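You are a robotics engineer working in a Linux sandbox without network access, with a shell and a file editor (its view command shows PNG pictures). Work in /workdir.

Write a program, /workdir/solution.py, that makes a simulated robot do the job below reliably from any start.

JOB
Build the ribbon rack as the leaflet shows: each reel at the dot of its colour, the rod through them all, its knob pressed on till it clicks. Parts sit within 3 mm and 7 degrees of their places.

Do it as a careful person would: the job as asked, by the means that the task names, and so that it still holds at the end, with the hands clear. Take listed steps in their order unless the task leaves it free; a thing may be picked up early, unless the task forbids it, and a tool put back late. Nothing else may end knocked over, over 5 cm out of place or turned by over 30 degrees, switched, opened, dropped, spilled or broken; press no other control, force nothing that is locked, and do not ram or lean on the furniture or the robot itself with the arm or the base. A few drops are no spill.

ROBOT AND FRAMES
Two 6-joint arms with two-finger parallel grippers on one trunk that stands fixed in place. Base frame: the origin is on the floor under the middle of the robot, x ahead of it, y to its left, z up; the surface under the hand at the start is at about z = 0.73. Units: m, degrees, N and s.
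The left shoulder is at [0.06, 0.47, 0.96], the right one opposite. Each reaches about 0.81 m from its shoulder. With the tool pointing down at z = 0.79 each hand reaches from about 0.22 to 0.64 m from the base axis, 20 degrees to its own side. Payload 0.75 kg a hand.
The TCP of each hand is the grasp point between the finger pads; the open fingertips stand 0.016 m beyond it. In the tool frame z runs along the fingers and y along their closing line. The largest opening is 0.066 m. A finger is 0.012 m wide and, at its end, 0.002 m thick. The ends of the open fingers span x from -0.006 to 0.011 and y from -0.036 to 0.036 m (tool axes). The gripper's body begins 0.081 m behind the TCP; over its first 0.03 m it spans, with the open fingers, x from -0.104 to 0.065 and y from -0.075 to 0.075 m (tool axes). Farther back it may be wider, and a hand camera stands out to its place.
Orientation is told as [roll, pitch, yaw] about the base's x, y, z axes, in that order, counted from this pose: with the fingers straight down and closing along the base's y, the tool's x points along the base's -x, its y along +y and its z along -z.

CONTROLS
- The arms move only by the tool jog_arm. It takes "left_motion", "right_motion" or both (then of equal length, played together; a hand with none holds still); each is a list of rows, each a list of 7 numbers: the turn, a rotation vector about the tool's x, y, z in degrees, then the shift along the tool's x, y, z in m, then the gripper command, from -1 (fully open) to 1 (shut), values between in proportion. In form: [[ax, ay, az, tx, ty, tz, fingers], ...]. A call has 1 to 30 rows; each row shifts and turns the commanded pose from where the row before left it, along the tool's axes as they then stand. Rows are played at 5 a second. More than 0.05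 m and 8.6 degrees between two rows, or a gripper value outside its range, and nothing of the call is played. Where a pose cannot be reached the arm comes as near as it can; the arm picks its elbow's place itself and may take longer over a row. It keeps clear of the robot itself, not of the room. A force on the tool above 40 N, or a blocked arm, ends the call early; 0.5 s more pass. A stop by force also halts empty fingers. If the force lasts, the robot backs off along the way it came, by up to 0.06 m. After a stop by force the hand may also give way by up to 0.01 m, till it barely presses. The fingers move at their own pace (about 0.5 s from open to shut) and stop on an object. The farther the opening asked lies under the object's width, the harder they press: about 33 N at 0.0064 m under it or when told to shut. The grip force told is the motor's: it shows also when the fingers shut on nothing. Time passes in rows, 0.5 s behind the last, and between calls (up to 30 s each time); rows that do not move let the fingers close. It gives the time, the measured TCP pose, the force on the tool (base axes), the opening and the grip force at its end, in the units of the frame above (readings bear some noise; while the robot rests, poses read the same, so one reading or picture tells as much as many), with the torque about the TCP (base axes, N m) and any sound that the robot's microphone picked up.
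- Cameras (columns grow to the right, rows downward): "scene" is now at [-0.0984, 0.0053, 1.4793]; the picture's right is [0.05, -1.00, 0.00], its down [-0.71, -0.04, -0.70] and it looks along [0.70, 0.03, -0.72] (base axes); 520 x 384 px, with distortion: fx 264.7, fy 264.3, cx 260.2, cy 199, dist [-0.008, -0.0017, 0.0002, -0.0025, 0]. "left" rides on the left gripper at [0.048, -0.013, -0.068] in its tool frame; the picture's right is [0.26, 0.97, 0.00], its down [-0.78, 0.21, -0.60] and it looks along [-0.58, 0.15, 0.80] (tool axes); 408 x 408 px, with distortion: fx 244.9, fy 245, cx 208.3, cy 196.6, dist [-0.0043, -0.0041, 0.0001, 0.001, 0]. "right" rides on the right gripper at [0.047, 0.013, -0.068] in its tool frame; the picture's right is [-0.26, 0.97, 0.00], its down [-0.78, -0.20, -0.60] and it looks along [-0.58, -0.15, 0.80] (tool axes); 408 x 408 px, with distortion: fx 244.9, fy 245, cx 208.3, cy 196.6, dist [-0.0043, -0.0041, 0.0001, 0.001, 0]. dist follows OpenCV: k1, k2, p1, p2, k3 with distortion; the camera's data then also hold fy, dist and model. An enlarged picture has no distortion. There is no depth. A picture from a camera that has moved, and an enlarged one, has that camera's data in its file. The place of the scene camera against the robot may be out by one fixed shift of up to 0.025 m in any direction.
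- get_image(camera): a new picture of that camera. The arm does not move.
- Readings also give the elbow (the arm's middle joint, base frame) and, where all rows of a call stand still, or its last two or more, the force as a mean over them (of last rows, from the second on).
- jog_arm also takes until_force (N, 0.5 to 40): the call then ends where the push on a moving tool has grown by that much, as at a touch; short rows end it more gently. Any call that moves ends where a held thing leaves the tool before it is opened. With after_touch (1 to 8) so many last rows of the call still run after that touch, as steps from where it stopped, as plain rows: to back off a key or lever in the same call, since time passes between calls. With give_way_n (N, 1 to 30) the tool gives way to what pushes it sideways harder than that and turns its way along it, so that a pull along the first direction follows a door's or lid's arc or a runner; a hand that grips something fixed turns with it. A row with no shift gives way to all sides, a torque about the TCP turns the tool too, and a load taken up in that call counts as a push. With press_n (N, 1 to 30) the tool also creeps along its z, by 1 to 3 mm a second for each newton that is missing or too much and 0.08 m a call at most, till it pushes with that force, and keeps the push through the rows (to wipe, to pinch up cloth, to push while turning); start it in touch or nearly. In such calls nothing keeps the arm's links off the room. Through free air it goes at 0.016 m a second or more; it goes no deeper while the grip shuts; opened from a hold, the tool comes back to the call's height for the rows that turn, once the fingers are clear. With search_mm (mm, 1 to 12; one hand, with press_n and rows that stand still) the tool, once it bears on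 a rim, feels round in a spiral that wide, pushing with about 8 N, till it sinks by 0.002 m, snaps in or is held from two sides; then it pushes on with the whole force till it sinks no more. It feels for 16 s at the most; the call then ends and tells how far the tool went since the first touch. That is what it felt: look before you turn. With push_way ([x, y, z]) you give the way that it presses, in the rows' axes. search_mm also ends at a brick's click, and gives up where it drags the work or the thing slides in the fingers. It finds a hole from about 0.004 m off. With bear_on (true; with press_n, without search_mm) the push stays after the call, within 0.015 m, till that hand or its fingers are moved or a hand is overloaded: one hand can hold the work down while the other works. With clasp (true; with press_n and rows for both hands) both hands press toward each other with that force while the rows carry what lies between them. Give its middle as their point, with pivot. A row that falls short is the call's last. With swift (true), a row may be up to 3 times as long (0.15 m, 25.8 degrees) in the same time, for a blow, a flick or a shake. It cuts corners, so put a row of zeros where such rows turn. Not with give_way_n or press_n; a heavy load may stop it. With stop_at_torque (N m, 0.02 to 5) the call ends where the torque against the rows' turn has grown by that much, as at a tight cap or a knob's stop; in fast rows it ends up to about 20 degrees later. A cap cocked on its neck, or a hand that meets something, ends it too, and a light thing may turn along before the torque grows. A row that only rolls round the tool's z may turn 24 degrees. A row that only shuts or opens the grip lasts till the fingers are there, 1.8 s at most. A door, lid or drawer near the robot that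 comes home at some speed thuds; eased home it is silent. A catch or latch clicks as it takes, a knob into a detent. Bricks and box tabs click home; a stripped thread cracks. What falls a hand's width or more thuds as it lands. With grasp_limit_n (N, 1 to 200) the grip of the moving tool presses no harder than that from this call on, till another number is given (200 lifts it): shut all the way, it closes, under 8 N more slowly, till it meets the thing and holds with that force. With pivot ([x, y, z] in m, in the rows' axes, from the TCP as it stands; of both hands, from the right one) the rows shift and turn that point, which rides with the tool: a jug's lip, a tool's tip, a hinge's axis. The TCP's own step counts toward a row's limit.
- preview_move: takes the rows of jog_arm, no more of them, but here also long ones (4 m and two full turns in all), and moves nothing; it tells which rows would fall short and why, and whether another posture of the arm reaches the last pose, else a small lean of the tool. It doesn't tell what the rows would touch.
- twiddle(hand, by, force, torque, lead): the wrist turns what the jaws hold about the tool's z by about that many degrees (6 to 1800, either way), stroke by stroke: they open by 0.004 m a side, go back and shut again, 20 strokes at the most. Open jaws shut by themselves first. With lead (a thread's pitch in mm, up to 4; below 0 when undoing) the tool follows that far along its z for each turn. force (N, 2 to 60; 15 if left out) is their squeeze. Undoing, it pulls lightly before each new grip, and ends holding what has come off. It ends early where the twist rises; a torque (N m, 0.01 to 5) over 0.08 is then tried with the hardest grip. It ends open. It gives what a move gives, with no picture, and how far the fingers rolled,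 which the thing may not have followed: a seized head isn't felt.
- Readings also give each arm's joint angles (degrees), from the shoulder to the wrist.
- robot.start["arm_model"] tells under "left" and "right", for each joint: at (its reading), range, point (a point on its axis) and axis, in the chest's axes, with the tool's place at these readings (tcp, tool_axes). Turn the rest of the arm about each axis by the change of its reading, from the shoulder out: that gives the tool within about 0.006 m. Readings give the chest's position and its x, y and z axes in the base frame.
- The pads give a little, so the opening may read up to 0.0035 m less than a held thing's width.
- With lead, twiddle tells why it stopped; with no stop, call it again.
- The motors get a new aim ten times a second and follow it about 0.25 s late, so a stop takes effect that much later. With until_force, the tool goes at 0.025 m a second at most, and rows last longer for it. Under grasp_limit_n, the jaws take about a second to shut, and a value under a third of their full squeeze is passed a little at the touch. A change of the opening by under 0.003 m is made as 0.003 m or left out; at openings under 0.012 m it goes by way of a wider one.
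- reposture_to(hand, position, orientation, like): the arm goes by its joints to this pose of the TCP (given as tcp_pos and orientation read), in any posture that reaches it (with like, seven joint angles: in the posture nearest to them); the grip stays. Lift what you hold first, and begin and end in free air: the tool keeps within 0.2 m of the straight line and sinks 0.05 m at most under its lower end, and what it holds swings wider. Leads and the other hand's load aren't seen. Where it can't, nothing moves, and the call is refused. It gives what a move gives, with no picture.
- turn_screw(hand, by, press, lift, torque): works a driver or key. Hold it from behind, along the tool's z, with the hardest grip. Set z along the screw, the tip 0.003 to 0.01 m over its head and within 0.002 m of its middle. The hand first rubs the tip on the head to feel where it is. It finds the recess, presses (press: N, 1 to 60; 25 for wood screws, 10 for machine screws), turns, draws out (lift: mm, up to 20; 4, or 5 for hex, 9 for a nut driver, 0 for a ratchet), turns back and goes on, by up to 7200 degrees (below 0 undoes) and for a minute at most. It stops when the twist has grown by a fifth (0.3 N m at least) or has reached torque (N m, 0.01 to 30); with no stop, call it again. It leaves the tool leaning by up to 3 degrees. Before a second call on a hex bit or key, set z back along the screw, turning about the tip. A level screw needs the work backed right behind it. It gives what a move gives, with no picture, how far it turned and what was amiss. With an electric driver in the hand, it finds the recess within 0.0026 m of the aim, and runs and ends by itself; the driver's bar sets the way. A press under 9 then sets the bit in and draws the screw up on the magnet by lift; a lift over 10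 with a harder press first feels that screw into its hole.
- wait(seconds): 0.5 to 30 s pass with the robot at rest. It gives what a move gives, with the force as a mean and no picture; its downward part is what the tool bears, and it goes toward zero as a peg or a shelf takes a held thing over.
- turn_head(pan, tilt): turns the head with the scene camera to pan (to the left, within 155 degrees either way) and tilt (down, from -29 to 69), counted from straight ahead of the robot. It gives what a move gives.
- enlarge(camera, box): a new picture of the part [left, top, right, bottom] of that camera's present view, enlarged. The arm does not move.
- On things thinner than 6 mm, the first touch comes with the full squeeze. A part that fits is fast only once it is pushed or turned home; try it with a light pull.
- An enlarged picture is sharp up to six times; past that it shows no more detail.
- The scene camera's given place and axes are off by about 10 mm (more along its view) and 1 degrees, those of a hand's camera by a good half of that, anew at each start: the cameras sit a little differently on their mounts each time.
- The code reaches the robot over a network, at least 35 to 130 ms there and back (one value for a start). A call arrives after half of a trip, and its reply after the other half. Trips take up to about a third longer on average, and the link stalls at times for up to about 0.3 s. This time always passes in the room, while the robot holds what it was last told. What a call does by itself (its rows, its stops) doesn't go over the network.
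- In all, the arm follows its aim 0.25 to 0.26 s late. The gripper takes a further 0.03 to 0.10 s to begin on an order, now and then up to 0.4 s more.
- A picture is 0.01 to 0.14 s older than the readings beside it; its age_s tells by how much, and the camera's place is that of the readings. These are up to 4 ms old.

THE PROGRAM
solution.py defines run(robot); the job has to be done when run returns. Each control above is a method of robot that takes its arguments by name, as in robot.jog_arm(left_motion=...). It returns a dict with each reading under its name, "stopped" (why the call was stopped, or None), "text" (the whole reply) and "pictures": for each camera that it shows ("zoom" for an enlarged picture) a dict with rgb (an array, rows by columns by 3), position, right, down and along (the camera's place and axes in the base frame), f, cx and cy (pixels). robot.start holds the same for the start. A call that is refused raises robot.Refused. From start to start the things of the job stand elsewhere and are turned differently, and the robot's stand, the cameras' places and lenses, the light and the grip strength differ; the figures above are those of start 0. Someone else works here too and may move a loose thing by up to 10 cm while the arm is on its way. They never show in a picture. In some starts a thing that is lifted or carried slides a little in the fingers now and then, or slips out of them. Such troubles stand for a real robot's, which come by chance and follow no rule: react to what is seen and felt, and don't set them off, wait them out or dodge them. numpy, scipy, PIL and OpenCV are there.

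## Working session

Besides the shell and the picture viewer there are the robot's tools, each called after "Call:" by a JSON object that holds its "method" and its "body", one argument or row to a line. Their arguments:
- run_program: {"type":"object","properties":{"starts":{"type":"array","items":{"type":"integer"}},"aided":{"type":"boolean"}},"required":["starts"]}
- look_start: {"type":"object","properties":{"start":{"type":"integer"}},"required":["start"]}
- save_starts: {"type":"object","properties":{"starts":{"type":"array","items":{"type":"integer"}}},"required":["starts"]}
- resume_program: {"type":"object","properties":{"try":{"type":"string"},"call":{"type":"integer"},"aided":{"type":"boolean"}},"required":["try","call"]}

Start 0 reads:
t: 0.0
left_tcp_pos: [0.3132, 0.1641, 1.0599]
left_orientation: [0.9, 0.8, -0.2]
left_wrist_force: [-1.2, -0.6, -0.2]
left_ft_torque: [0.0, -0.03, 0.02]
left_opening: 0.066
left_finger_force: 0.0
left_joint angles: [50.4, 8.2, 0.0, 79.6, 0.1, 93.4, 50.1]
left_elbow: [0.1252, 0.392, 1.2481]
right_tcp_pos: [0.3384, -0.0979, 0.9813]
right_orientation: [-1.0, 0.8, 0.3]
right_wrist_force: [-0.6, -0.4, -0.3]
right_ft_torque: [-0.03, 0.02, 0.04]
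right_opening: 0.066
right_finger_force: 0.1
right_joint angles: [53.2, 22.8, 0.0, 73.5, 0.0, 85.1, 52.8]
right_elbow: [0.1631, -0.333, 1.2138]
chest position: [0.0001, 0.0001, 0.9602]
chest axes: [[1.0, 0.0004, 0.0], [-0.0004, 1.0, 0.0], [0.0, 0.0, 1.0]]
head pan, tilt: [2.8, 45.7]
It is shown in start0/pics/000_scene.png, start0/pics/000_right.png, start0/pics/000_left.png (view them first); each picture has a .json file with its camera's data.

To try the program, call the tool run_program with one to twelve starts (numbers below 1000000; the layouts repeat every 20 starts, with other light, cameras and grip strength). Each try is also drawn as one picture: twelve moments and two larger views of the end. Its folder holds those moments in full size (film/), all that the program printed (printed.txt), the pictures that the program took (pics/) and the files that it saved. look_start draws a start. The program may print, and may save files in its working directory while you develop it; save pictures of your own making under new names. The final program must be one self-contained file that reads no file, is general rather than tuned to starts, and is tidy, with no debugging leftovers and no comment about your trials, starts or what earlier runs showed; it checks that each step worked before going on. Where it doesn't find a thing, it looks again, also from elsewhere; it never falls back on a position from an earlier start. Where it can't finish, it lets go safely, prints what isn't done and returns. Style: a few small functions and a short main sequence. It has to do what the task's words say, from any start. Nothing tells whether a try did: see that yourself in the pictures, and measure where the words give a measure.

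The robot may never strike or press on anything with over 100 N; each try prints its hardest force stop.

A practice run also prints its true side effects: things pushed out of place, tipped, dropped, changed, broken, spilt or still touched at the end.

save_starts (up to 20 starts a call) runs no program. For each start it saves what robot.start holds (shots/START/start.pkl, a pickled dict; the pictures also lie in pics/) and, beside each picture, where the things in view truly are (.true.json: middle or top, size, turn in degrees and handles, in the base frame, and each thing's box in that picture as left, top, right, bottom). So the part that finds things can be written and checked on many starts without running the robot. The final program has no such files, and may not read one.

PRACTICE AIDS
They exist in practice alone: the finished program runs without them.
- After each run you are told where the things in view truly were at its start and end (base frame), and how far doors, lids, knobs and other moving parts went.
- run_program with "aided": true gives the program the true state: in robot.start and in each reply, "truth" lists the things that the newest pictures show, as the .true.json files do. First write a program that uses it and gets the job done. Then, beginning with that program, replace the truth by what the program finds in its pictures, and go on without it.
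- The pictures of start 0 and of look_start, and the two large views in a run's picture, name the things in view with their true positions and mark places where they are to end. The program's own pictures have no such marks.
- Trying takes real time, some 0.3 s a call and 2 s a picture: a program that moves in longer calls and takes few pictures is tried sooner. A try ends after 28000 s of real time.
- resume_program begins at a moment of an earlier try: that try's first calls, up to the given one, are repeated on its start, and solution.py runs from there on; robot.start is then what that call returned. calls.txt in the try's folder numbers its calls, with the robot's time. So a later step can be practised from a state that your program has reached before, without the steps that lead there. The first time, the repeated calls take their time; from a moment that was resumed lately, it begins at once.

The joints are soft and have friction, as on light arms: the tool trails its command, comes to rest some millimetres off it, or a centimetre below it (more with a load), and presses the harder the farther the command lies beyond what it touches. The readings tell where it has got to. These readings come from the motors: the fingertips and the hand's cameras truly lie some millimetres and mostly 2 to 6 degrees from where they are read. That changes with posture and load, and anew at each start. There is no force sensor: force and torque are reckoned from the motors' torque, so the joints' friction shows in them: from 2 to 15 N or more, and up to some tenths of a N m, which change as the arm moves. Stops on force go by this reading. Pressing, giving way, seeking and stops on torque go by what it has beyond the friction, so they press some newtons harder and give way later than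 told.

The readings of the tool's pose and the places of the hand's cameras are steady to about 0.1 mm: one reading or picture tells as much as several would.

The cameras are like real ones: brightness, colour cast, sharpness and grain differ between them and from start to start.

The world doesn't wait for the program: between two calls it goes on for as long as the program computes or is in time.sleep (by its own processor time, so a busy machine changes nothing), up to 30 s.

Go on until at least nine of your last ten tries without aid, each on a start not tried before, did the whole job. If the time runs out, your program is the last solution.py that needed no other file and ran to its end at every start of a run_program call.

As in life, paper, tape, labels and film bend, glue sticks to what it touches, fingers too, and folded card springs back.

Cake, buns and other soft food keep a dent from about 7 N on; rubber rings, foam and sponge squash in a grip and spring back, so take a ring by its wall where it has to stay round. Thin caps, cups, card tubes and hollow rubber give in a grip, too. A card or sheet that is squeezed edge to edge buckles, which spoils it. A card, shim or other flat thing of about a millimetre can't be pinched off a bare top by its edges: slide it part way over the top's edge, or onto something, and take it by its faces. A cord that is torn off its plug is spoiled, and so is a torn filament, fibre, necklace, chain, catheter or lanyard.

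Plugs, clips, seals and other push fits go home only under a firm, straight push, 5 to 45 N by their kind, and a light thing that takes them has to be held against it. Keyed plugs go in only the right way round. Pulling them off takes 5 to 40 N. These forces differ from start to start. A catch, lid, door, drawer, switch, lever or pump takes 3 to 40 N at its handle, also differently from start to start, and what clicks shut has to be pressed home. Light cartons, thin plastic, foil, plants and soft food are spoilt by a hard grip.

```bash
cd /workdir; ls -laR . | head -50; cat start0/pics/*.json; nproc; free -g; python3 -c "import cv2, numpy, scipy; print(cv2.__version__, numpy.__version__, scipy.__version__)"
```

```text
.:
total 16
drwxr-xr-x  4 agent agent 4096 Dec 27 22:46 .
drwxr-xr-x 22 root  root  4096 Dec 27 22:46 ..
drwxr-xr-x  2 agent agent 4096 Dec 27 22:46 pics
drwxr-xr-x  3 agent agent 4096 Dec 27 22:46 start0

./pics:
total 8
drwxr-xr-x 2 agent agent 4096 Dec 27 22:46 .
drwxr-xr-x 4 agent agent 4096 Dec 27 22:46 ..

./start0:
total 12
drwxr-xr-x 3 agent agent 4096 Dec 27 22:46 .
drwxr-xr-x 4 agent agent 4096 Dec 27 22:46 ..
drwxr-xr-x 2 agent agent 4096 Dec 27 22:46 pics

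./start0/pics:
total 812
drwxr-xr-x 2 agent agent   4096 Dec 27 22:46 .
drwxr-xr-x 3 agent agent   4096 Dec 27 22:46 ..
-rw-r--r-- 1 agent agent    275 Jan  1  1970 000_left.json
-rw-r--r-- 1 agent agent 278286 Jan  1  1970 000_left.png
-rw-r--r-- 1 agent agent    278 Jan  1  1970 000_right.json
-rw-r--r-- 1 agent agent 275059 Jan  1  1970 000_right.png
-rw-r--r-- 1 agent agent    277 Jan  1  1970 000_scene.json
-rw-r--r-- 1 agent agent 252851 Jan  1  1970 000_scene.png
{"position": [0.2673, 0.1508, 1.1279], "right": [-0.2537, 0.9671, 0.0189], "down": [0.7845, 0.1943, 0.5888], "along": [0.5658, 0.164, -0.8081], "f": 244.9, "cx": 208.3, "cy": 196.6, "fy": 245.0, "dist": [-0.0043, -0.0041, 0.0001, 0.001, 0], "model": "radial", "age_s": 0.023}{"position": [0.291, -0.0841, 1.0491], "right": [0.2492, 0.9682, -0.0211], "down": [0.7849, -0.1893, 0.5901], "along": [0.5673, -0.1636, -0.8071], "f": 244.9, "cx": 208.3, "cy": 196.6, "fy": 245.0, "dist": [-0.0043, -0.0041, 0.0001, 0.001, 0], "model": "radial", "age_s": 0.032}{"position": [-0.0984, 0.0053, 1.4793], "right": [0.0497, -0.9988, 0.0], "down": [-0.715, -0.0356, -0.6982], "along": [0.6974, 0.0347, -0.7159], "f": 264.7, "cx": 260.2, "cy": 199.0, "fy": 264.3, "dist": [-0.008, -0.0017, 0.0002, -0.0025, 0], "model": "radial", "age_s": 0.035}2
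               total        used        free      shared  buff/cache   available
Mem:               3           0           3           0           0           3
Swap:              0           0           0
4.12.0 2.3.5 1.16.1
```

View /workdir/start0/pics/000_scene.png

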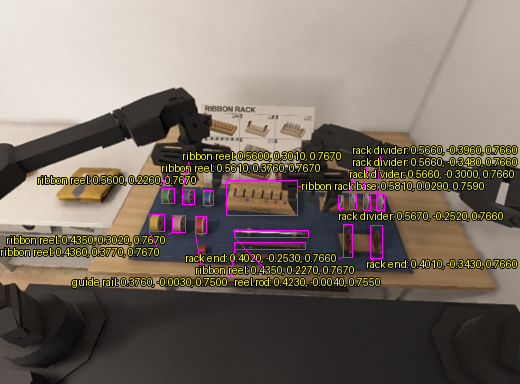

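View /workdir/start0/pics/000_right.png

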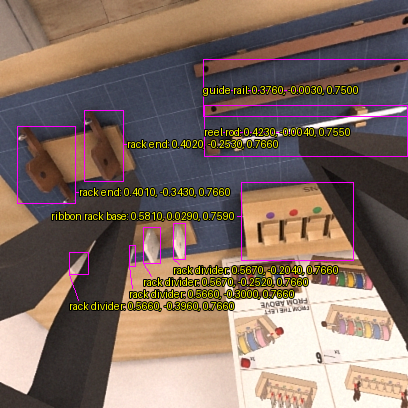

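View /workdir/start0/pics/000_left.png

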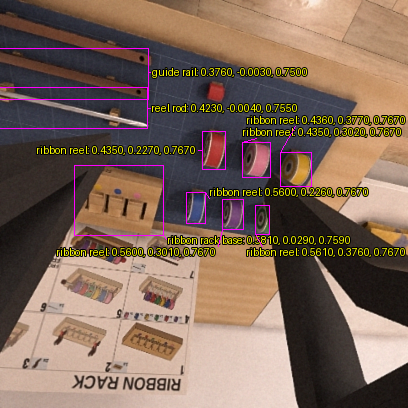

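Call:
{"method": "save_starts", "body": {
  "starts": [0,1,2,3,4,5,6,7,8,9,10,11,12,13,14,15,16,17,18,19]
}}

```text
shots/0: start.pkl, pics/000_scene.true.json, pics/000_right.true.json, pics/000_left.true.json
shots/1: start.pkl, pics/000_scene.true.json, pics/000_right.true.json, pics/000_left.true.json
shots/2: start.pkl, pics/000_scene.true.json, pics/000_right.true.json, pics/000_left.true.json
shots/3: start.pkl, pics/000_scene.true.json, pics/000_right.true.json, pics/000_left.true.json
shots/4: start.pkl, pics/000_scene.true.json, pics/000_right.true.json, pics/000_left.true.json
shots/5: start.pkl, pics/000_scene.true.json, pics/000_right.true.json, pics/000_left.true.json
shots/6: start.pkl, pics/000_scene.true.json, pics/000_right.true.json, pics/000_left.true.json
shots/7: start.pkl, pics/000_scene.true.json, pics/000_right.true.json, pics/000_left.true.json
shots/8: start.pkl, pics/000_scene.true.json, pics/000_right.true.json, pics/000_left.true.json
shots/9: start.pkl, pics/000_scene.true.json, pics/000_right.true.json, pics/000_left.true.json
shots/10: start.pkl, pics/000_scene.true.json, pics/000_right.true.json, pics/000_left.true.json
shots/11: start.pkl, pics/000_scene.true.json, pics/000_right.true.json, pics/000_left.true.json
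shots/12: start.pkl, pics/000_scene.true.json, pics/000_right.true.json, pics/000_left.true.json
shots/13: start.pkl, pics/000_scene.true.json, pics/000_right.true.json, pics/000_left.true.json
shots/14: start.pkl, pics/000_scene.true.json, pics/000_right.true.json, pics/000_left.true.json
shots/15: start.pkl, pics/000_scene.true.json, pics/000_right.true.json, pics/000_left.true.json
shots/16: start.pkl, pics/000_scene.true.json, pics/000_right.true.json, pics/000_left.true.json
shots/17: start.pkl, pics/000_scene.true.json, pics/000_right.true.json, pics/000_left.true.json
shots/18: start.pkl, pics/000_scene.true.json, pics/000_right.true.json, pics/000_left.true.json
shots/19: start.pkl, pics/000_scene.true.json, pics/000_right.true.json, pics/000_left.true.json
```

Call:
{"method": "look_start", "body": {
  "start": 1
}}

```text
t: 0.0
left_tcp_pos: [0.317, 0.1583, 1.0778]
left_orientation: [0.9, 0.8, -0.1]
left_wrist_force: [0.8, 0.1, 0.3]
left_ft_torque: [0.02, -0.01, -0.03]
left_opening: 0.066
left_finger_force: 0.0
left_joint angles: [50.5, 9.8, 0.0, 74.1, 0.0, 97.3, 50.3]
left_elbow: [0.1299, 0.3852, 1.2449]
right_tcp_pos: [0.2733, -0.0931, 1.0794]
right_orientation: [-1.1, 0.6, 0.3]
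right_wrist_force: [0.1, -0.2, -0.3]
right_ft_torque: [0.03, -0.04, 0.02]
right_opening: 0.066
right_finger_force: 0.1
right_joint angles: [60.5, 16.3, 0.0, 64.6, 0.0, 100.4, 60.2]
right_elbow: [0.1299, -0.347, 1.231]
chest position: [-0.0, -0.0001, 0.9601]
chest axes: [[1.0, 0.0004, 0.0], [-0.0004, 1.0, 0.0], [0.0, 0.0, 1.0]]
head pan, tilt: [8.1, 58.1]
pictures: runs/002_start1/pics/000_scene.png, runs/002_start1/pics/000_right.png, runs/002_start1/pics/000_left.png
```

```bash
cd /workdir; cat shots/0/pics/000_scene.true.json; echo; python3 -c "
import pickle
d=pickle.load(open('shots/0/start.pkl','rb'))
for k,v in d.items():
    if k=='pictures':
        for c,p in v.items(): print(c,{a:(b if a!='rgb' else b.shape) for a,b in p.items()})
    else: print(k,':',v)
"
```

```text
{"time_s": 0.0, "things": [{"name": "ribbon rack base", "centre": [0.581, 0.029, 0.759], "size": [0.25, 0.124, 0.04], "yaw": -94.0, "tilt": 0, "foot_top_z": [0.739, 0.778], "box": [226, 180, 297, 215]}, {"name": "rack end", "centre": [0.402, -0.253, 0.766], "size": [0.006, 0.116, 0.054], "yaw": -90.0, "tilt": 0, "foot_top_z": [0.739, 0.793], "box": [343, 224, 352, 257]}, {"name": "rack end", "centre": [0.401, -0.343, 0.766], "size": [0.006, 0.116, 0.054], "yaw": -90.0, "tilt": 0, "foot_top_z": [0.739, 0.793], "box": [370, 225, 382, 258]}, {"name": "rack divider", "centre": [0.567, -0.204, 0.766], "size": [0.006, 0.044, 0.054], "yaw": -90.0, "tilt": 0, "foot_top_z": [0.739, 0.793]}, {"name": "rack divider", "centre": [0.567, -0.252, 0.766], "size": [0.006, 0.044, 0.054], "yaw": -90.0, "tilt": 0, "foot_top_z": [0.739, 0.793], "box": [338, 195, 343, 208]}, {"name": "rack divider", "centre": [0.566, -0.3, 0.766], "size": [0.006, 0.044, 0.054], "yaw": -90.0, "tilt": 0, "foot_top_z": [0.739, 0.793],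 "box": [349, 193, 356, 209]}, {"name": "rack divider", "centre": [0.566, -0.348, 0.766], "size": [0.006, 0.044, 0.054], "yaw": -90.0, "tilt": 0, "foot_top_z": [0.739, 0.793], "box": [363, 193, 370, 210]}, {"name": "rack divider", "centre": [0.566, -0.396, 0.766], "size": [0.006, 0.044, 0.054], "yaw": -90.0, "tilt": 0, "foot_top_z": [0.739, 0.793], "box": [376, 194, 384, 210]}, {"name": "ribbon reel", "centre": [0.435, 0.302, 0.767], "size": [0.056, 0.056, 0.024], "yaw": 0.0, "tilt": 90, "foot_top_z": [0.738, 0.796], "box": [172, 215, 185, 232]}, {"name": "ribbon reel", "centre": [0.56, 0.226, 0.767], "size": [0.056, 0.056, 0.024], "yaw": 0.0, "tilt": 90, "foot_top_z": [0.738, 0.796], "box": [203, 190, 213, 205]}, {"name": "ribbon reel", "centre": [0.436, 0.377, 0.767], "size": [0.056, 0.056, 0.024], "yaw": 0.0, "tilt": 90, "foot_top_z": [0.738, 0.796], "box": [149, 214, 164, 231]}, {"name": "ribbon reel", "centre": [0.561, 0.376, 0.767], "size": [0.056, 0.056, 0.024], "yaw": 0.0, "tilt": 90, "foot_top_z": [0.738, 0.796], "box": [161, 188, 174, 203]}, {"name": "ribbon reel", "centre": [0.435, 0.227, 0.767], "size": [0.056, 0.056, 0.024], "yaw": 0.0, "tilt": 90, "foot_top_z": [0.738, 0.796], "box": [195, 216, 206, 233]}, {"name": "ribbon reel", "centre": [0.56, 0.301, 0.767], "size": [0.056, 0.056, 0.024], "yaw": 0.0, "tilt": 90, "foot_top_z": [0.738, 0.796], "box": [182, 189, 194, 204]}, {"name": "reel rod", "centre": [0.423, -0.004, 0.755], "size": [0.022, 0.022, 0.244], "yaw": 180.0, "tilt": 90, "foot_top_z": [0.741, 0.768], "box": [234, 230, 308, 237]}, {"name": "guide rail", "centre": [0.376, -0.003, 0.75], "size": [0.228, 0.012, 0.008], "yaw": -90.0, "tilt": 0, "foot_top_z": [0.746, 0.754], "box": [234, 242, 305, 249]}]}
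stopped : None
text : t: 0.0
left_tcp_pos: [0.3132, 0.1641, 1.0599]
left_orientation: [0.9, 0.8, -0.2]
left_wrist_force: [-1.2, -0.6, -0.2]
left_ft_torque: [0.0, -0.03, 0.02]
left_opening: 0.066
left_finger_force: 0.0
left_joint angles: [50.4, 8.2, 0.0, 79.6, 0.1, 93.4, 50.1]
left_elbow: [0.1252, 0.392, 1.2481]
right_tcp_pos: [0.3384, -0.0979, 0.9813]
right_orientation: [-1.0, 0.8, 0.3]
right_wrist_force: [-0.6, -0.4, -0.3]
right_ft_torque: [-0.03, 0.02, 0.04]
right_opening: 0.066
right_finger_force: 0.1
right_joint angles: [53.2, 22.8, 0.0, 73.5, 0.0, 85.1, 52.8]
right_elbow: [0.1631, -0.333, 1.2138]
chest position: [0.0001, 0.0001, 0.9602]
chest axes: [[1.0, 0.0004, 0.0], [-0.0004, 1.0, 0.0], [0.0, 0.0, 1.0]]
head pan, tilt: [2.8, 45.7]
t : 0.0
left_tcp_pos : [0.3132, 0.1641, 1.0599]
left_orientation : [0.9, 0.8, -0.2]
left_wrist_force : [-1.2, -0.6, -0.2]
left_ft_torque : [0.0, -0.03, 0.02]
left_opening : 0.066
left_finger_force : 0.0
left_joint angles : [50.4, 8.2, 0.0, 79.6, 0.1, 93.4, 50.1]
left_elbow : [0.1252, 0.392, 1.2481]
right_tcp_pos : [0.3384, -0.0979, 0.9813]
right_orientation : [-1.0, 0.8, 0.3]
right_wrist_force : [-0.6, -0.4, -0.3]
right_ft_torque : [-0.03, 0.02, 0.04]
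right_opening : 0.066
right_finger_force : 0.1
right_joint angles : [53.2, 22.8, 0.0, 73.5, 0.0, 85.1, 52.8]
right_elbow : [0.1631, -0.333, 1.2138]
chest position : [0.0001, 0.0001, 0.9602]
chest axes : [[1.0, 0.0004, 0.0], [-0.0004, 1.0, 0.0], [0.0, 0.0, 1.0]]
head pan, tilt : [2.8, 45.7]
scene {'position': array([-0.0984,  0.0053,  1.4793]), 'right': array([ 0.0497, -0.9988,  0.    ]), 'down': array([-0.715 , -0.0356, -0.6982]), 'along': array([ 0.6974,  0.0347, -0.7159]), 'f': 264.7, 'cx': 260.2, 'cy': 199.0, 'fy': 264.3, 'dist': array([-0.008 , -0.0017,  0.0002, -0.0025,  0.    ]), 'model': 'radial', 'age_s': 0.035, 'rgb': (384, 520, 3)}
right {'position': array([ 0.291 , -0.0841,  1.0491]), 'right': array([ 0.2492,  0.9682, -0.0211]), 'down': array([ 0.7849, -0.1893,  0.5901]), 'along': array([ 0.5673, -0.1636, -0.8071]), 'f': 244.9, 'cx': 208.3, 'cy': 196.6, 'fy': 245.0, 'dist': array([-0.0043, -0.0041,  0.0001,  0.001 ,  0.    ]), 'model': 'radial', 'age_s': 0.032, 'rgb': (408, 408, 3)}
left {'position': array([0.2673, 0.1508, 1.1279]), 'right': array([-0.2537,  0.9671,  0.0189]), 'down': array([0.7845, 0.1943, 0.5888]), 'along': array([ 0.5658,  0.164 , -0.8081]), 'f': 244.9, 'cx': 208.3, 'cy': 196.6, 'fy': 245.0, 'dist': array([-0.0043, -0.0041,  0.0001,  0.001 ,  0.    ]), 'model': 'radial', 'age_s': 0.023, 'rgb': (408, 408, 3)}
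arm_model : {'left': {'at': [50.35, 8.24, 0.01, 79.63, 0.07, 93.4, 50.11], 'range': [[-175.0, 175.0], [-104.0, 70.0], [0.0, 0.0], [2.0, 178.0], [-175.0, 175.0], [-105.0, 126.0], [-175.0, 175.0]], 'point': [[0.06, 0.47, -0.048], [0.06, 0.47, 0.0], [0.06, 0.47, 0.0], [0.1251, 0.3915, 0.2884], [0.2526, 0.2376, 0.2958], [0.3163, 0.1607, 0.2995], [0.3148, 0.1624, 0.1947]], 'axis': [[0.0, 0.0, -1.0], [0.77, 0.6381, 0.0], [0.0, 0.0, 0.0], [0.77, 0.6381, 0.0], [-0.6376, 0.7695, -0.037], [0.77, 0.638, -0.0012], [0.0151, -0.0164, 0.9998]], 'slides': [False, False, False, False, False, False, False], 'tcp': [0.3134, 0.1639, 0.0998], 'tool_axes': [[-0.9999, 0.0034, 0.0143], [0.0036, 0.9999, 0.0163], [-0.0143, 0.0164, -0.9998]]}, 'right': {'at': [53.17, 22.76, 0.0, 73.47, 0.03, 85.08, 52.8], 'range': [[-175.0, 175.0], [-104.0, 70.0], [0.0, 0.0], [2.0, 178.0], [-175.0, 175.0], [-105.0, 126.0], [-175.0, 175.0]], 'point': [[0.06, -0.47, -0.0481], [0.06, -0.47, 0.0], [0.06, -0.47, 0.0], [0.1625, -0.3331, 0.2536], [0.2817, -0.174, 0.2319], [0.3413, -0.0944, 0.221], [0.3398, -0.0963, 0.1163]], 'axis': [[0.0, 0.0, 1.0], [-0.8004, 0.5994, 0.0], [0.0, 0.0, 0.0], [-0.8004, 0.5994, 0.0], [0.5959, 0.7957, -0.1086], [-0.8004, 0.5995, 0.0006], [-0.0142, -0.018, -0.9997]], 'slides': [False, False, False, False, False, False, False], 'tcp': [0.3385, -0.098, 0.0213], 'tool_axes': [[-0.9999, -0.0055, 0.0135], [-0.0057, 0.9998, -0.0179], [-0.0134, -0.018, -0.9997]]}}
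```

View /workdir/runs/002_start1/pics/000_scene.png

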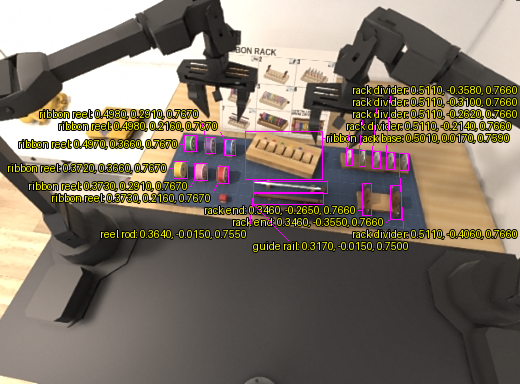

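```bash
cd /workdir; cat > solution.py <<'EOF'
import numpy as np, pickle
from scipy.spatial.transform import Rotation as Rot
from PIL import Image
R0=np.diag([-1.,1,-1])
def rot(o): return Rot.from_euler('xyz',o,degrees=True).as_matrix()@R0
def run(robot):
    print(robot.start.get('truth'))
    r=robot.reposture_to(hand='left',position=[0.25,0.45,1.1],orientation=[0,0,0]); print(r['text'])
    r=robot.reposture_to(hand='right',position=[0.25,-0.45,1.1],orientation=[0,0,0]); print(r['text'])
    r=robot.turn_head(pan=0,tilt=45); print(r['text']); print(r.keys(), r['pictures'].keys())
    r=robot.get_image(camera='scene'); print(r['text'])
    pickle.dump(r,open('scene.pkl','wb'))
    for i,b in enumerate([[190,95,320,190],[200,100,260,145],[245,100,305,145],[200,135,260,180],[245,135,305,180],[205,170,305,250],[130,175,210,260],[315,180,400,265],[215,215,305,270]]):
        r=robot.enlarge(camera='scene',box=b); print(r['text'])
        print({k:(v if k!='rgb' else v.shape) for k,v in r['pictures']['zoom'].items()})
EOF
```

```text
(no output)
```

Call:
{"method": "run_program", "body": {
  "starts": [0],
  "aided": true
}}

```text
start 0: the program ran to its end; ended at 5 s after 13 calls; force stops 0; side effects: none; picture: runs/003_start0/film.png
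truly, at the start (base frame, m): ribbon rack base middle [0.581, 0.029, 0.759], turned -94.0 degrees; rack end middle [0.402, -0.253, 0.766], turned -90.0 degrees; rack end middle [0.401, -0.343, 0.766], turned -90.0 degrees; rack divider middle [0.567, -0.204, 0.766], turned -90.0 degrees; rack divider middle [0.567, -0.252, 0.766], turned -90.0 degrees; rack divider middle [0.566, -0.3, 0.766], turned -90.0 degrees; rack divider middle [0.566, -0.348, 0.766], turned -90.0 degrees; rack divider middle [0.566, -0.396, 0.766], turned -90.0 degrees; ribbon reel middle [0.435, 0.302, 0.767], turned 0.0 degrees; ribbon reel middle [0.56, 0.226, 0.767], turned 0.0 degrees; ribbon reel middle [0.436, 0.377, 0.767], turned 0.0 degrees; ribbon reel middle [0.561, 0.376, 0.767], turned 0.0 degrees; ribbon reel middle [0.435, 0.227, 0.767], turned 0.0 degrees; ribbon reel middle [0.56, 0.301, 0.767], turned 0.0 degrees; reel rod middle [0.423, -0.004, 0.755], turned 180.0 degrees; guide rail middle [0.376, -0.003, 0.75], turned -90.0 degrees
truly, at the end (base frame, m): ribbon rack base middle [0.581, 0.029, 0.759], turned -94.0 degrees; rack end middle [0.402, -0.253, 0.766], turned -90.0 degrees; rack end middle [0.401, -0.343, 0.766], turned -90.0 degrees; rack divider middle [0.567, -0.204, 0.766], turned -90.0 degrees; rack divider middle [0.567, -0.252, 0.766], turned -90.0 degrees; rack divider middle [0.566, -0.3, 0.766], turned -90.0 degrees; rack divider middle [0.566, -0.348, 0.766], turned -90.0 degrees; rack divider middle [0.566, -0.396, 0.766], turned -90.0 degrees; ribbon reel middle [0.435, 0.302, 0.767], turned 0.0 degrees; ribbon reel middle [0.56, 0.226, 0.767], turned 0.0 degrees; ribbon reel middle [0.436, 0.377, 0.767], turned 0.0 degrees; ribbon reel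 middle [0.561, 0.376, 0.767], turned 0.0 degrees; ribbon reel middle [0.435, 0.227, 0.767], turned 0.0 degrees; ribbon reel middle [0.56, 0.301, 0.767], turned 0.0 degrees; reel rod middle [0.423, -0.004, 0.755], turned 180.0 degrees; guide rail middle [0.376, -0.003, 0.75], turned -90.0 degrees
]), 'right': array([-2.e-04, -1.e+00,  0.e+00]), 'down': array([-7.079e-01,  1.000e-04, -7.063e-01]), 'along': array([ 7.063e-01, -1.000e-04, -7.079e-01]), 'f': 2255.4, 'cx': 516.5, 'cy': 845.9, 'age_s': 0.039, 'rgb': (385, 520, 3)}
8.50 times; it has an f, cx and cy of its own
{'position': array([-0.0974, -0.    ,  1.4805]), 'right': array([-2.e-04, -1.e+00,  0.e+00]), 'down': array([-7.079e-01,  1.000e-04, -7.063e-01]), 'along': array([ 7.063e-01, -1.000e-04, -7.079e-01]), 'f': 2251.2, 'cx': 133.0, 'cy': 845.0, 'age_s': 0.043, 'rgb': (385, 520, 3)}
8.54 times; it has an f, cx and cy of its own
{'position': array([-0.0974, -0.    ,  1.4805]), 'right': array([-2.e-04, -1.e+00,  0.e+00]), 'down': array([-7.079e-01,  1.000e-04, -7.063e-01]), 'along': array([ 7.063e-01, -1.000e-04, -7.079e-01]), 'f': 2259.7, 'cx': 517.3, 'cy': 547.4, 'age_s': 0.046, 'rgb': (385, 520, 3)}
8.52 times; it has an f, cx and cy of its own
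{'position': array([-0.0974, -0.    ,  1.4805]), 'right': array([-2.e-04, -1.e+00,  0.e+00]), 'down': array([-7.079e-01,  1.000e-04, -7.063e-01]), 'along': array([ 7.063e-01, -1.000e-04, -7.079e-01]), 'f': 2255.4, 'cx': 133.1, 'cy': 547.2, 'age_s': 0.026, 'rgb': (385, 520, 3)}
4.80 times; it has an f, cx and cy of its own
{'position': array([-0.0974, -0.    ,  1.4805]), 'right': array([-2.e-04, -1.e+00,  0.e+00]), 'down': array([-7.079e-01,  1.000e-04, -7.063e-01]), 'along': array([ 7.063e-01, -1.000e-04, -7.079e-01]), 'f': 1270.3, 'cx': 284.5, 'cy': 139.5, 'age_s': 0.03, 'rgb': (385, 520, 3)}
4.53 times; it has an f, cx and cy of its own
{'position': array([-0.0974, -0.    ,  1.4805]), 'right': array([-2.e-04, -1.e+00,  0.e+00]), 'down': array([-7.079e-01,  1.000e-04, -7.063e-01]), 'along': array([ 7.063e-01, -1.000e-04, -7.079e-01]), 'f': 1197.8, 'cx': 667.5, 'cy': 108.7, 'age_s': 0.043, 'rgb': (385, 520, 3)}
4.50 times; it has an f, cx and cy of its own
{'position': array([-0.0974, -0.    ,  1.4805]), 'right': array([-2.e-04, -1.e+00,  0.e+00]), 'down': array([-7.079e-01,  1.000e-04, -7.063e-01]), 'along': array([ 7.063e-01, -1.000e-04, -7.079e-01]), 'f': 1191.7, 'cx': -180.8, 'cy': 85.9, 'age_s': 0.036, 'rgb': (385, 520, 3)}
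5.77 times; it has an f, cx and cy of its own
{'position': array([-0.0974, -0.    ,  1.4805]), 'right': array([-2.e-04, -1.e+00,  0.e+00]), 'down': array([-7.079e-01,  1.000e-04, -7.063e-01]), 'along': array([ 7.063e-01, -1.000e-04, -7.079e-01]), 'f': 1528.1, 'cx': 260.4, 'cy': -59.4, 'age_s': 0.017, 'rgb': (385, 520, 3)}
```

```bash
cd /workdir; ls -R runs/003_start0; cat runs/003_start0/calls.txt; head -c 9000 runs/003_start0/printed.txt
```

```text
runs/003_start0:
calls.txt
film
film.png
pics
printed.txt
scene.pkl
solution.py

runs/003_start0/film:
00_0s.png
01_0s.png
02_0s.png
03_5s.png
04_5s.png
05_5s.png
06_5s.png
07_5s.png
08_5s.png
09_5s.png
10_5s.png
11_5s.png

runs/003_start0/pics:
000_left.json
000_left.png
000_right.json
000_right.png
000_scene.json
000_scene.png
004_scene.json
004_scene.png
005_zoom.json
005_zoom.png
006_zoom.json
006_zoom.png
007_zoom.json
007_zoom.png
008_zoom.json
008_zoom.png
009_zoom.json
009_zoom.png
010_zoom.json
010_zoom.png
011_zoom.json
011_zoom.png
012_zoom.json
012_zoom.png
013_zoom.json
013_zoom.png
1 1.6 s reposture_to
2 3.4 s reposture_to
3 4.5 s turn_head
4 4.6 s get_image
5 4.7 s enlarge
6 4.7 s enlarge
7 4.8 s enlarge
8 4.9 s enlarge
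9 5.0 s enlarge
10 5.0 s enlarge
11 5.1 s enlarge
12 5.2 s enlarge
13 5.2 s enlarge
[{'name': 'ribbon rack base', 'centre': [0.581, 0.029, 0.759], 'size': [0.25, 0.124, 0.04], 'yaw': -94.0, 'tilt': 0, 'foot_top_z': [0.739, 0.778]}, {'name': 'rack end', 'centre': [0.402, -0.253, 0.766], 'size': [0.006, 0.116, 0.054], 'yaw': -90.0, 'tilt': 0, 'foot_top_z': [0.739, 0.793]}, {'name': 'rack end', 'centre': [0.401, -0.343, 0.766], 'size': [0.006, 0.116, 0.054], 'yaw': -90.0, 'tilt': 0, 'foot_top_z': [0.739, 0.793]}, {'name': 'rack divider', 'centre': [0.567, -0.204, 0.766], 'size': [0.006, 0.044, 0.054], 'yaw': -90.0, 'tilt': 0, 'foot_top_z': [0.739, 0.793]}, {'name': 'rack divider', 'centre': [0.567, -0.252, 0.766], 'size': [0.006, 0.044, 0.054], 'yaw': -90.0, 'tilt': 0, 'foot_top_z': [0.739, 0.793]}, {'name': 'rack divider', 'centre': [0.566, -0.3, 0.766], 'size': [0.006, 0.044, 0.054], 'yaw': -90.0, 'tilt': 0, 'foot_top_z': [0.739, 0.793]}, {'name': 'rack divider', 'centre': [0.566, -0.348, 0.766], 'size': [0.006, 0.044, 0.054], 'yaw': -90.0, 'tilt': 0, 'foot_top_z': [0.739, 0.793]}, {'name': 'rack divider', 'centre': [0.566, -0.396, 0.766], 'size': [0.006, 0.044, 0.054], 'yaw': -90.0, 'tilt': 0, 'foot_top_z': [0.739, 0.793]}, {'name': 'ribbon reel', 'centre': [0.435, 0.302, 0.767], 'size': [0.056, 0.056, 0.024], 'yaw': 0.0, 'tilt': 90, 'foot_top_z': [0.738, 0.796]}, {'name': 'ribbon reel', 'centre': [0.56, 0.226, 0.767], 'size': [0.056, 0.056, 0.024], 'yaw': 0.0, 'tilt': 90, 'foot_top_z': [0.738, 0.796]}, {'name': 'ribbon reel', 'centre': [0.436, 0.377, 0.767], 'size': [0.056, 0.056, 0.024], 'yaw': 0.0, 'tilt': 90, 'foot_top_z': [0.738, 0.796]}, {'name': 'ribbon reel', 'centre': [0.561, 0.376, 0.767], 'size': [0.056, 0.056, 0.024], 'yaw': 0.0, 'tilt': 90, 'foot_top_z': [0.738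, 0.796]}, {'name': 'ribbon reel', 'centre': [0.435, 0.227, 0.767], 'size': [0.056, 0.056, 0.024], 'yaw': 0.0, 'tilt': 90, 'foot_top_z': [0.738, 0.796]}, {'name': 'ribbon reel', 'centre': [0.56, 0.301, 0.767], 'size': [0.056, 0.056, 0.024], 'yaw': 0.0, 'tilt': 90, 'foot_top_z': [0.738, 0.796]}, {'name': 'reel rod', 'centre': [0.423, -0.004, 0.755], 'size': [0.022, 0.022, 0.244], 'yaw': 180.0, 'tilt': 90, 'foot_top_z': [0.741, 0.768]}, {'name': 'guide rail', 'centre': [0.376, -0.003, 0.75], 'size': [0.228, 0.012, 0.008], 'yaw': -90.0, 'tilt': 0, 'foot_top_z': [0.746, 0.754]}]
t: 1.6
left_tcp_pos: [0.2518, 0.4488, 1.0978]
left_orientation: [0.1, 0.6, 0.1]
left_wrist_force: [1.7, -0.3, 1.2]
left_ft_torque: [0.0, -0.04, 0.01]
left_opening: 0.066
left_finger_force: 0.0
left_joint angles: [6.4, -30.5, 0.0, 111.1, -0.1, 100.0, 6.5]
left_elbow: [-0.0399, 0.481, 1.2491]
right_tcp_pos: [0.3386, -0.0981, 0.9814]
right_orientation: [-1.1, 0.7, 0.3]
right_wrist_force: [-0.6, 0.0, -0.5]
right_ft_torque: [0.0, 0.01, 0.03]
right_opening: 0.066
right_finger_force: 0.1
right_joint angles: [53.2, 22.8, 0.0, 73.5, -0.1, 85.1, 52.8]
right_elbow: [0.1621, -0.3331, 1.2141]
chest position: [0.0001, 0.0001, 0.9602]
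chest axes: [[1.0, 0.0001, 0.0], [-0.0001, 1.0, 0.0], [0.0, 0.0, 1.0]]
head pan, tilt: [2.8, 45.7]
t: 3.4
left_tcp_pos: [0.2512, 0.4491, 1.0977]
left_orientation: [0.1, 0.7, 0.1]
left_wrist_force: [0.8, -0.6, 1.9]
left_ft_torque: [0.01, -0.04, 0.02]
left_opening: 0.066
left_finger_force: 0.1
left_joint angles: [6.3, -30.6, 0.0, 111.2, 0.0, 100.1, 6.4]
left_elbow: [-0.041, 0.4809, 1.2489]
right_tcp_pos: [0.252, -0.4486, 1.098]
right_orientation: [-0.1, 0.7, 0.2]
right_wrist_force: [0.9, 0.7, 1.4]
right_ft_torque: [0.02, -0.01, -0.01]
right_opening: 0.066
right_finger_force: 0.1
right_joint angles: [6.4, -30.4, 0.0, 111.0, 0.0, 100.1, 6.2]
right_elbow: [-0.0401, -0.4811, 1.2489]
chest position: [0.0001, 0.0001, 0.9602]
chest axes: [[1.0, -0.0001, 0.0], [0.0001, 1.0, 0.0], [0.0, 0.0, 1.0]]
head pan, tilt: [2.8, 45.7]
t: 4.5
left_tcp_pos: [0.2511, 0.4491, 1.0976]
left_orientation: [0.1, 0.7, 0.1]
left_wrist_force: [0.5, -0.7, 1.3]
left_ft_torque: [0.05, -0.04, 0.06]
left_opening: 0.066
left_finger_force: 0.0
left_joint angles: [6.3, -30.6, 0.0, 111.2, 0.0, 100.1, 6.3]
left_elbow: [-0.041, 0.4809, 1.2489]
right_tcp_pos: [0.2517, -0.4486, 1.0978]
right_orientation: [-0.1, 0.8, 0.2]
right_wrist_force: [1.3, 0.3, 0.5]
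right_ft_torque: [0.03, -0.09, 0.01]
right_opening: 0.066
right_finger_force: 0.0
right_joint angles: [6.4, -30.4, 0.0, 111.1, 0.0, 100.1, 6.2]
right_elbow: [-0.0401, -0.4811, 1.2489]
chest position: [0.0001, 0.0001, 0.9602]
chest axes: [[1.0, 0.0, 0.0], [0.0, 1.0, 0.0], [0.0, 0.0, 1.0]]
head pan, tilt: [0.0, 45.1]
dict_keys(['stopped', 'text', 't', 'left_tcp_pos', 'left_orientation', 'left_wrist_force', 'left_ft_torque', 'left_opening', 'left_finger_force', 'left_joint angles', 'left_elbow', 'right_tcp_pos', 'right_orientation', 'right_wrist_force', 'right_ft_torque', 'right_opening', 'right_finger_force', 'right_joint angles', 'right_elbow', 'chest position', 'chest axes', 'head pan, tilt', 'truth', 'pictures']) dict_keys([])
taken
3.99 times; it has an f, cx and cy of its own
{'position': array([-0.0974, -0.    ,  1.4805]), 'right': array([-2.e-04, -1.e+00,  0.e+00]), 'down': array([-7.079e-01,  1.000e-04, -7.063e-01]), 'along': array([ 7.063e-01, -1.000e-04, -7.079e-01]), 'f': 1056.8, 'cx': 279.8, 'cy': 419.1, 'age_s': 0.036, 'rgb': (385, 520, 3)}
8.52 times; it has an f, cx and cy of its own
{'position': array([-0.0974, -0.    ,  1.4805]), 'right': array([-2.e-04, -1.e+00,  0.e+00]), 'down': array([-7.079e-01,  1.000e-04, -7.063e-01]), 'along': array([ 7.063e-01, -1.000e-04, -7.079e-01]), 'f': 2255.4, 'cx': 516.5, 'cy': 845.9, 'age_s': 0.039, 'rgb': (385, 520, 3)}
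8.50 times; it has an f, cx and cy of its own
{'position': array([-0.0974, -0.    ,  1.4805]), 'right': array([-2.e-04, -1.e+00,  0.e+00]), 'down': array([-7.079e-01,  1.000e-04, -7.063e-01]), 'along': array([ 7.063e-01, -1.000e-04, -7.079e-01]), 'f': 2251.2, 'cx': 133.0, 'cy': 845.0, 'age_s': 0.043, 'rgb': (385, 520, 3)}
8.54 times; it has an f, cx and cy of its own
{'position': array([-0.0974, -0.    ,  1.4805]), 'right': array([-2.e-04, -1.e+00,  0.e+00]), 'down': array([-7.079e-01,  1.000e-04, -7.063e-01]), 'along': array([ 7.063e-01, -1.000e-04, -7.079e-01]), 'f': 2259.7, 'cx': 517.3, 'cy': 547.4, 'age_s': 0.046, 'rgb': (385, 520, 3)}
8.52 times; it has an f, cx and cy of its own
{'position': array([-0.0974, -0.    ,  1.4805]), 'right': array([-2.e-04, -1.e+00,  0.e+00]), 'down': array([-7.079e-01,  1.000e-04, -7.063e-01]), 'along': array([ 7.063e-01, -1.000e-04, -7.079e-01]), 'f': 2255.4, 'cx': 133.1, 'cy': 547.2, 'age_s': 0.026, 'rgb': (385, 520, 3)}
4.80 times; it has an f, cx and cy of its own
{'position': array([-0.0974, -0.    ,  1.4805]), 'right': array([-2.e-04, -1.e+00,  0.e+00]), 'down': array([-7.079e-01,  1.000e-04, -7.063e-01]), 'along': array([ 7.063e-01, -1.000e-04, -7.079e-01]), 'f': 1270.3, 'cx': 284.5, 'cy': 139.5, 'age_s': 0.03, 'rgb': (385, 520, 3)}
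4.53 times; it has an f, cx and cy of its own
{'position': array([-0.0974, -0.    ,  1.4805]), 'right': array([-2.e-04, -1.e+00,  0.e+00]), 'down': array([-7.079e-01,  1.000e-04, -7.063e-01]), 'along': array([ 7.063e-01, -1.000e-04, -7.079e-01]), 'f': 1197.8, 'cx': 667.5, 'cy': 108.7, 'age_s': 0.043, 'rgb': (385, 520, 3)}
4.50 times; it has an f, cx and cy of its own
{'position': array([-0.0974, -0.    ,  1.4805]), 'right': array([-2.e-04, -1.e+00,  0.e+00]), 'down': array([-7.079e-01,  1.000e-04, -7.063e-01]), 'along': array([ 7.063e-01, -1.000e-04, -7.079e-01]), 'f': 1191.7, 'cx': -180.8, 'cy': 85.9, 'age_s': 0.036, 'rgb': (385, 520, 3)}
5.77 times; it has an f, cx and cy of its own
{'position': array([-0.0974, -0.    ,  1.4805]), 'right': array([-2.e-04, -1.e+00,  0.e+00]), 'down': array([-7.079e-01,  1.000e-04, -7.063e-01]), 'along': array([ 7.063e-01, -1.000e-04, -7.079e-01]), 'f': 1528.1, 'cx': 260.4, 'cy': -59.4, 'age_s': 0.017, 'rgb': (385, 520, 3)}
```

View /workdir/runs/003_start0/film.png

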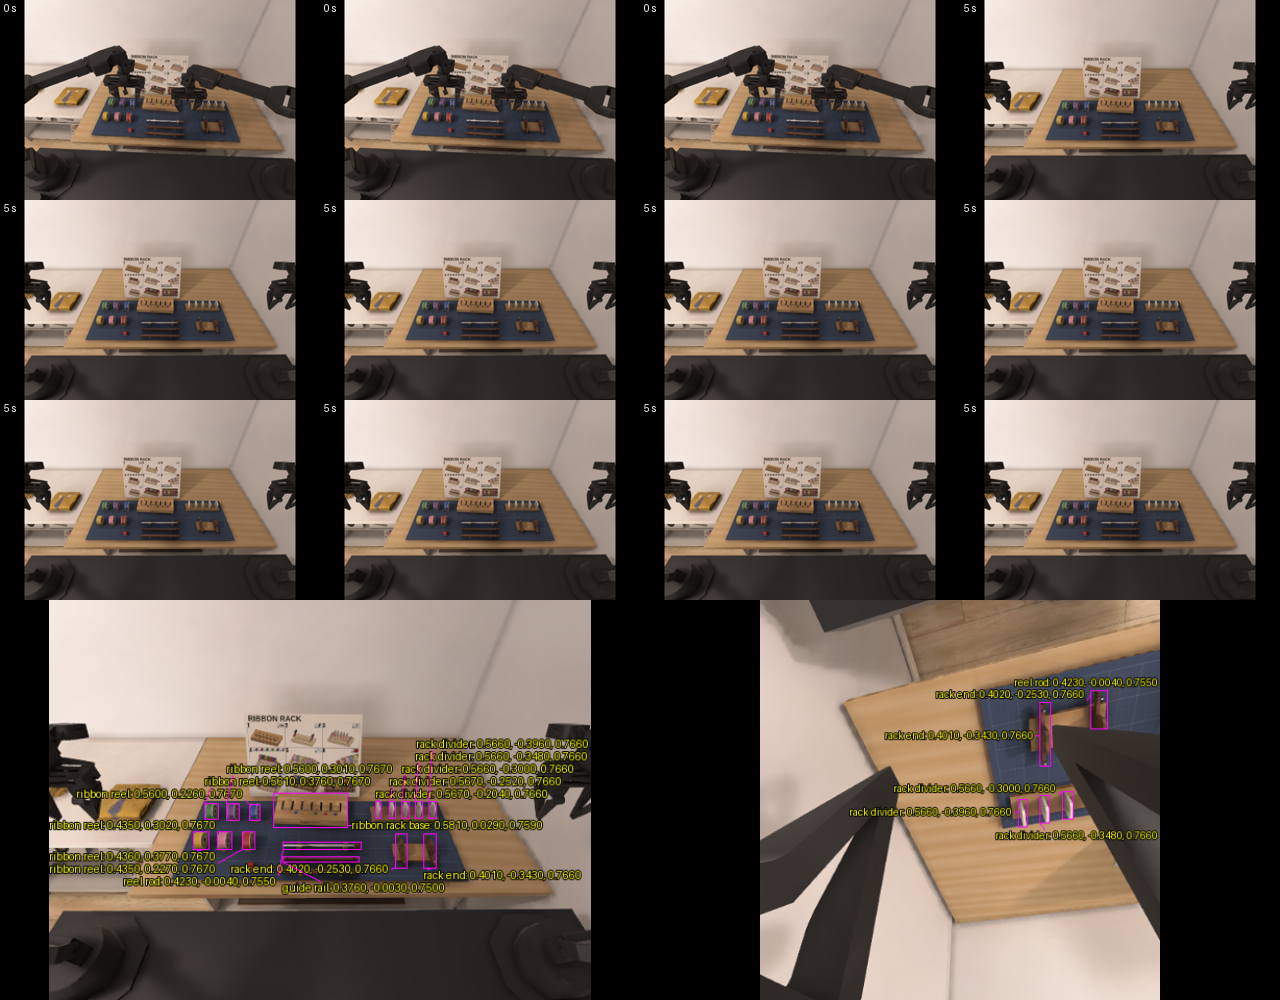

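```bash
cd /workdir; cat > mont.py <<'EOF'
import sys
from PIL import Image
out=sys.argv[1]; cols=int(sys.argv[2]); sc=float(sys.argv[3]); fs=sys.argv[4:]
ims=[Image.open(f).convert('RGB') for f in fs]
ims=[i.resize((int(i.width*sc),int(i.height*sc)),Image.LANCZOS) for i in ims]
w=max(i.width for i in ims);h=max(i.height for i in ims)
rows=(len(ims)+cols-1)//cols
M=Image.new('RGB',(w*cols,h*rows))
for k,i in enumerate(ims): M.paste(i,((k%cols)*w,(k//cols)*h))
M.save(out)
EOF
P=runs/003_start0/pics; python3 mont.py pics/m1.png 2 1.3 $P/006_zoom.png $P/007_zoom.png $P/008_zoom.png $P/009_zoom.png;  python3 mont.py pics/m2.png 2 1.3 $P/010_zoom.png $P/011_zoom.png $P/012_zoom.png $P/013_zoom.png
```

```text
(no output)
```

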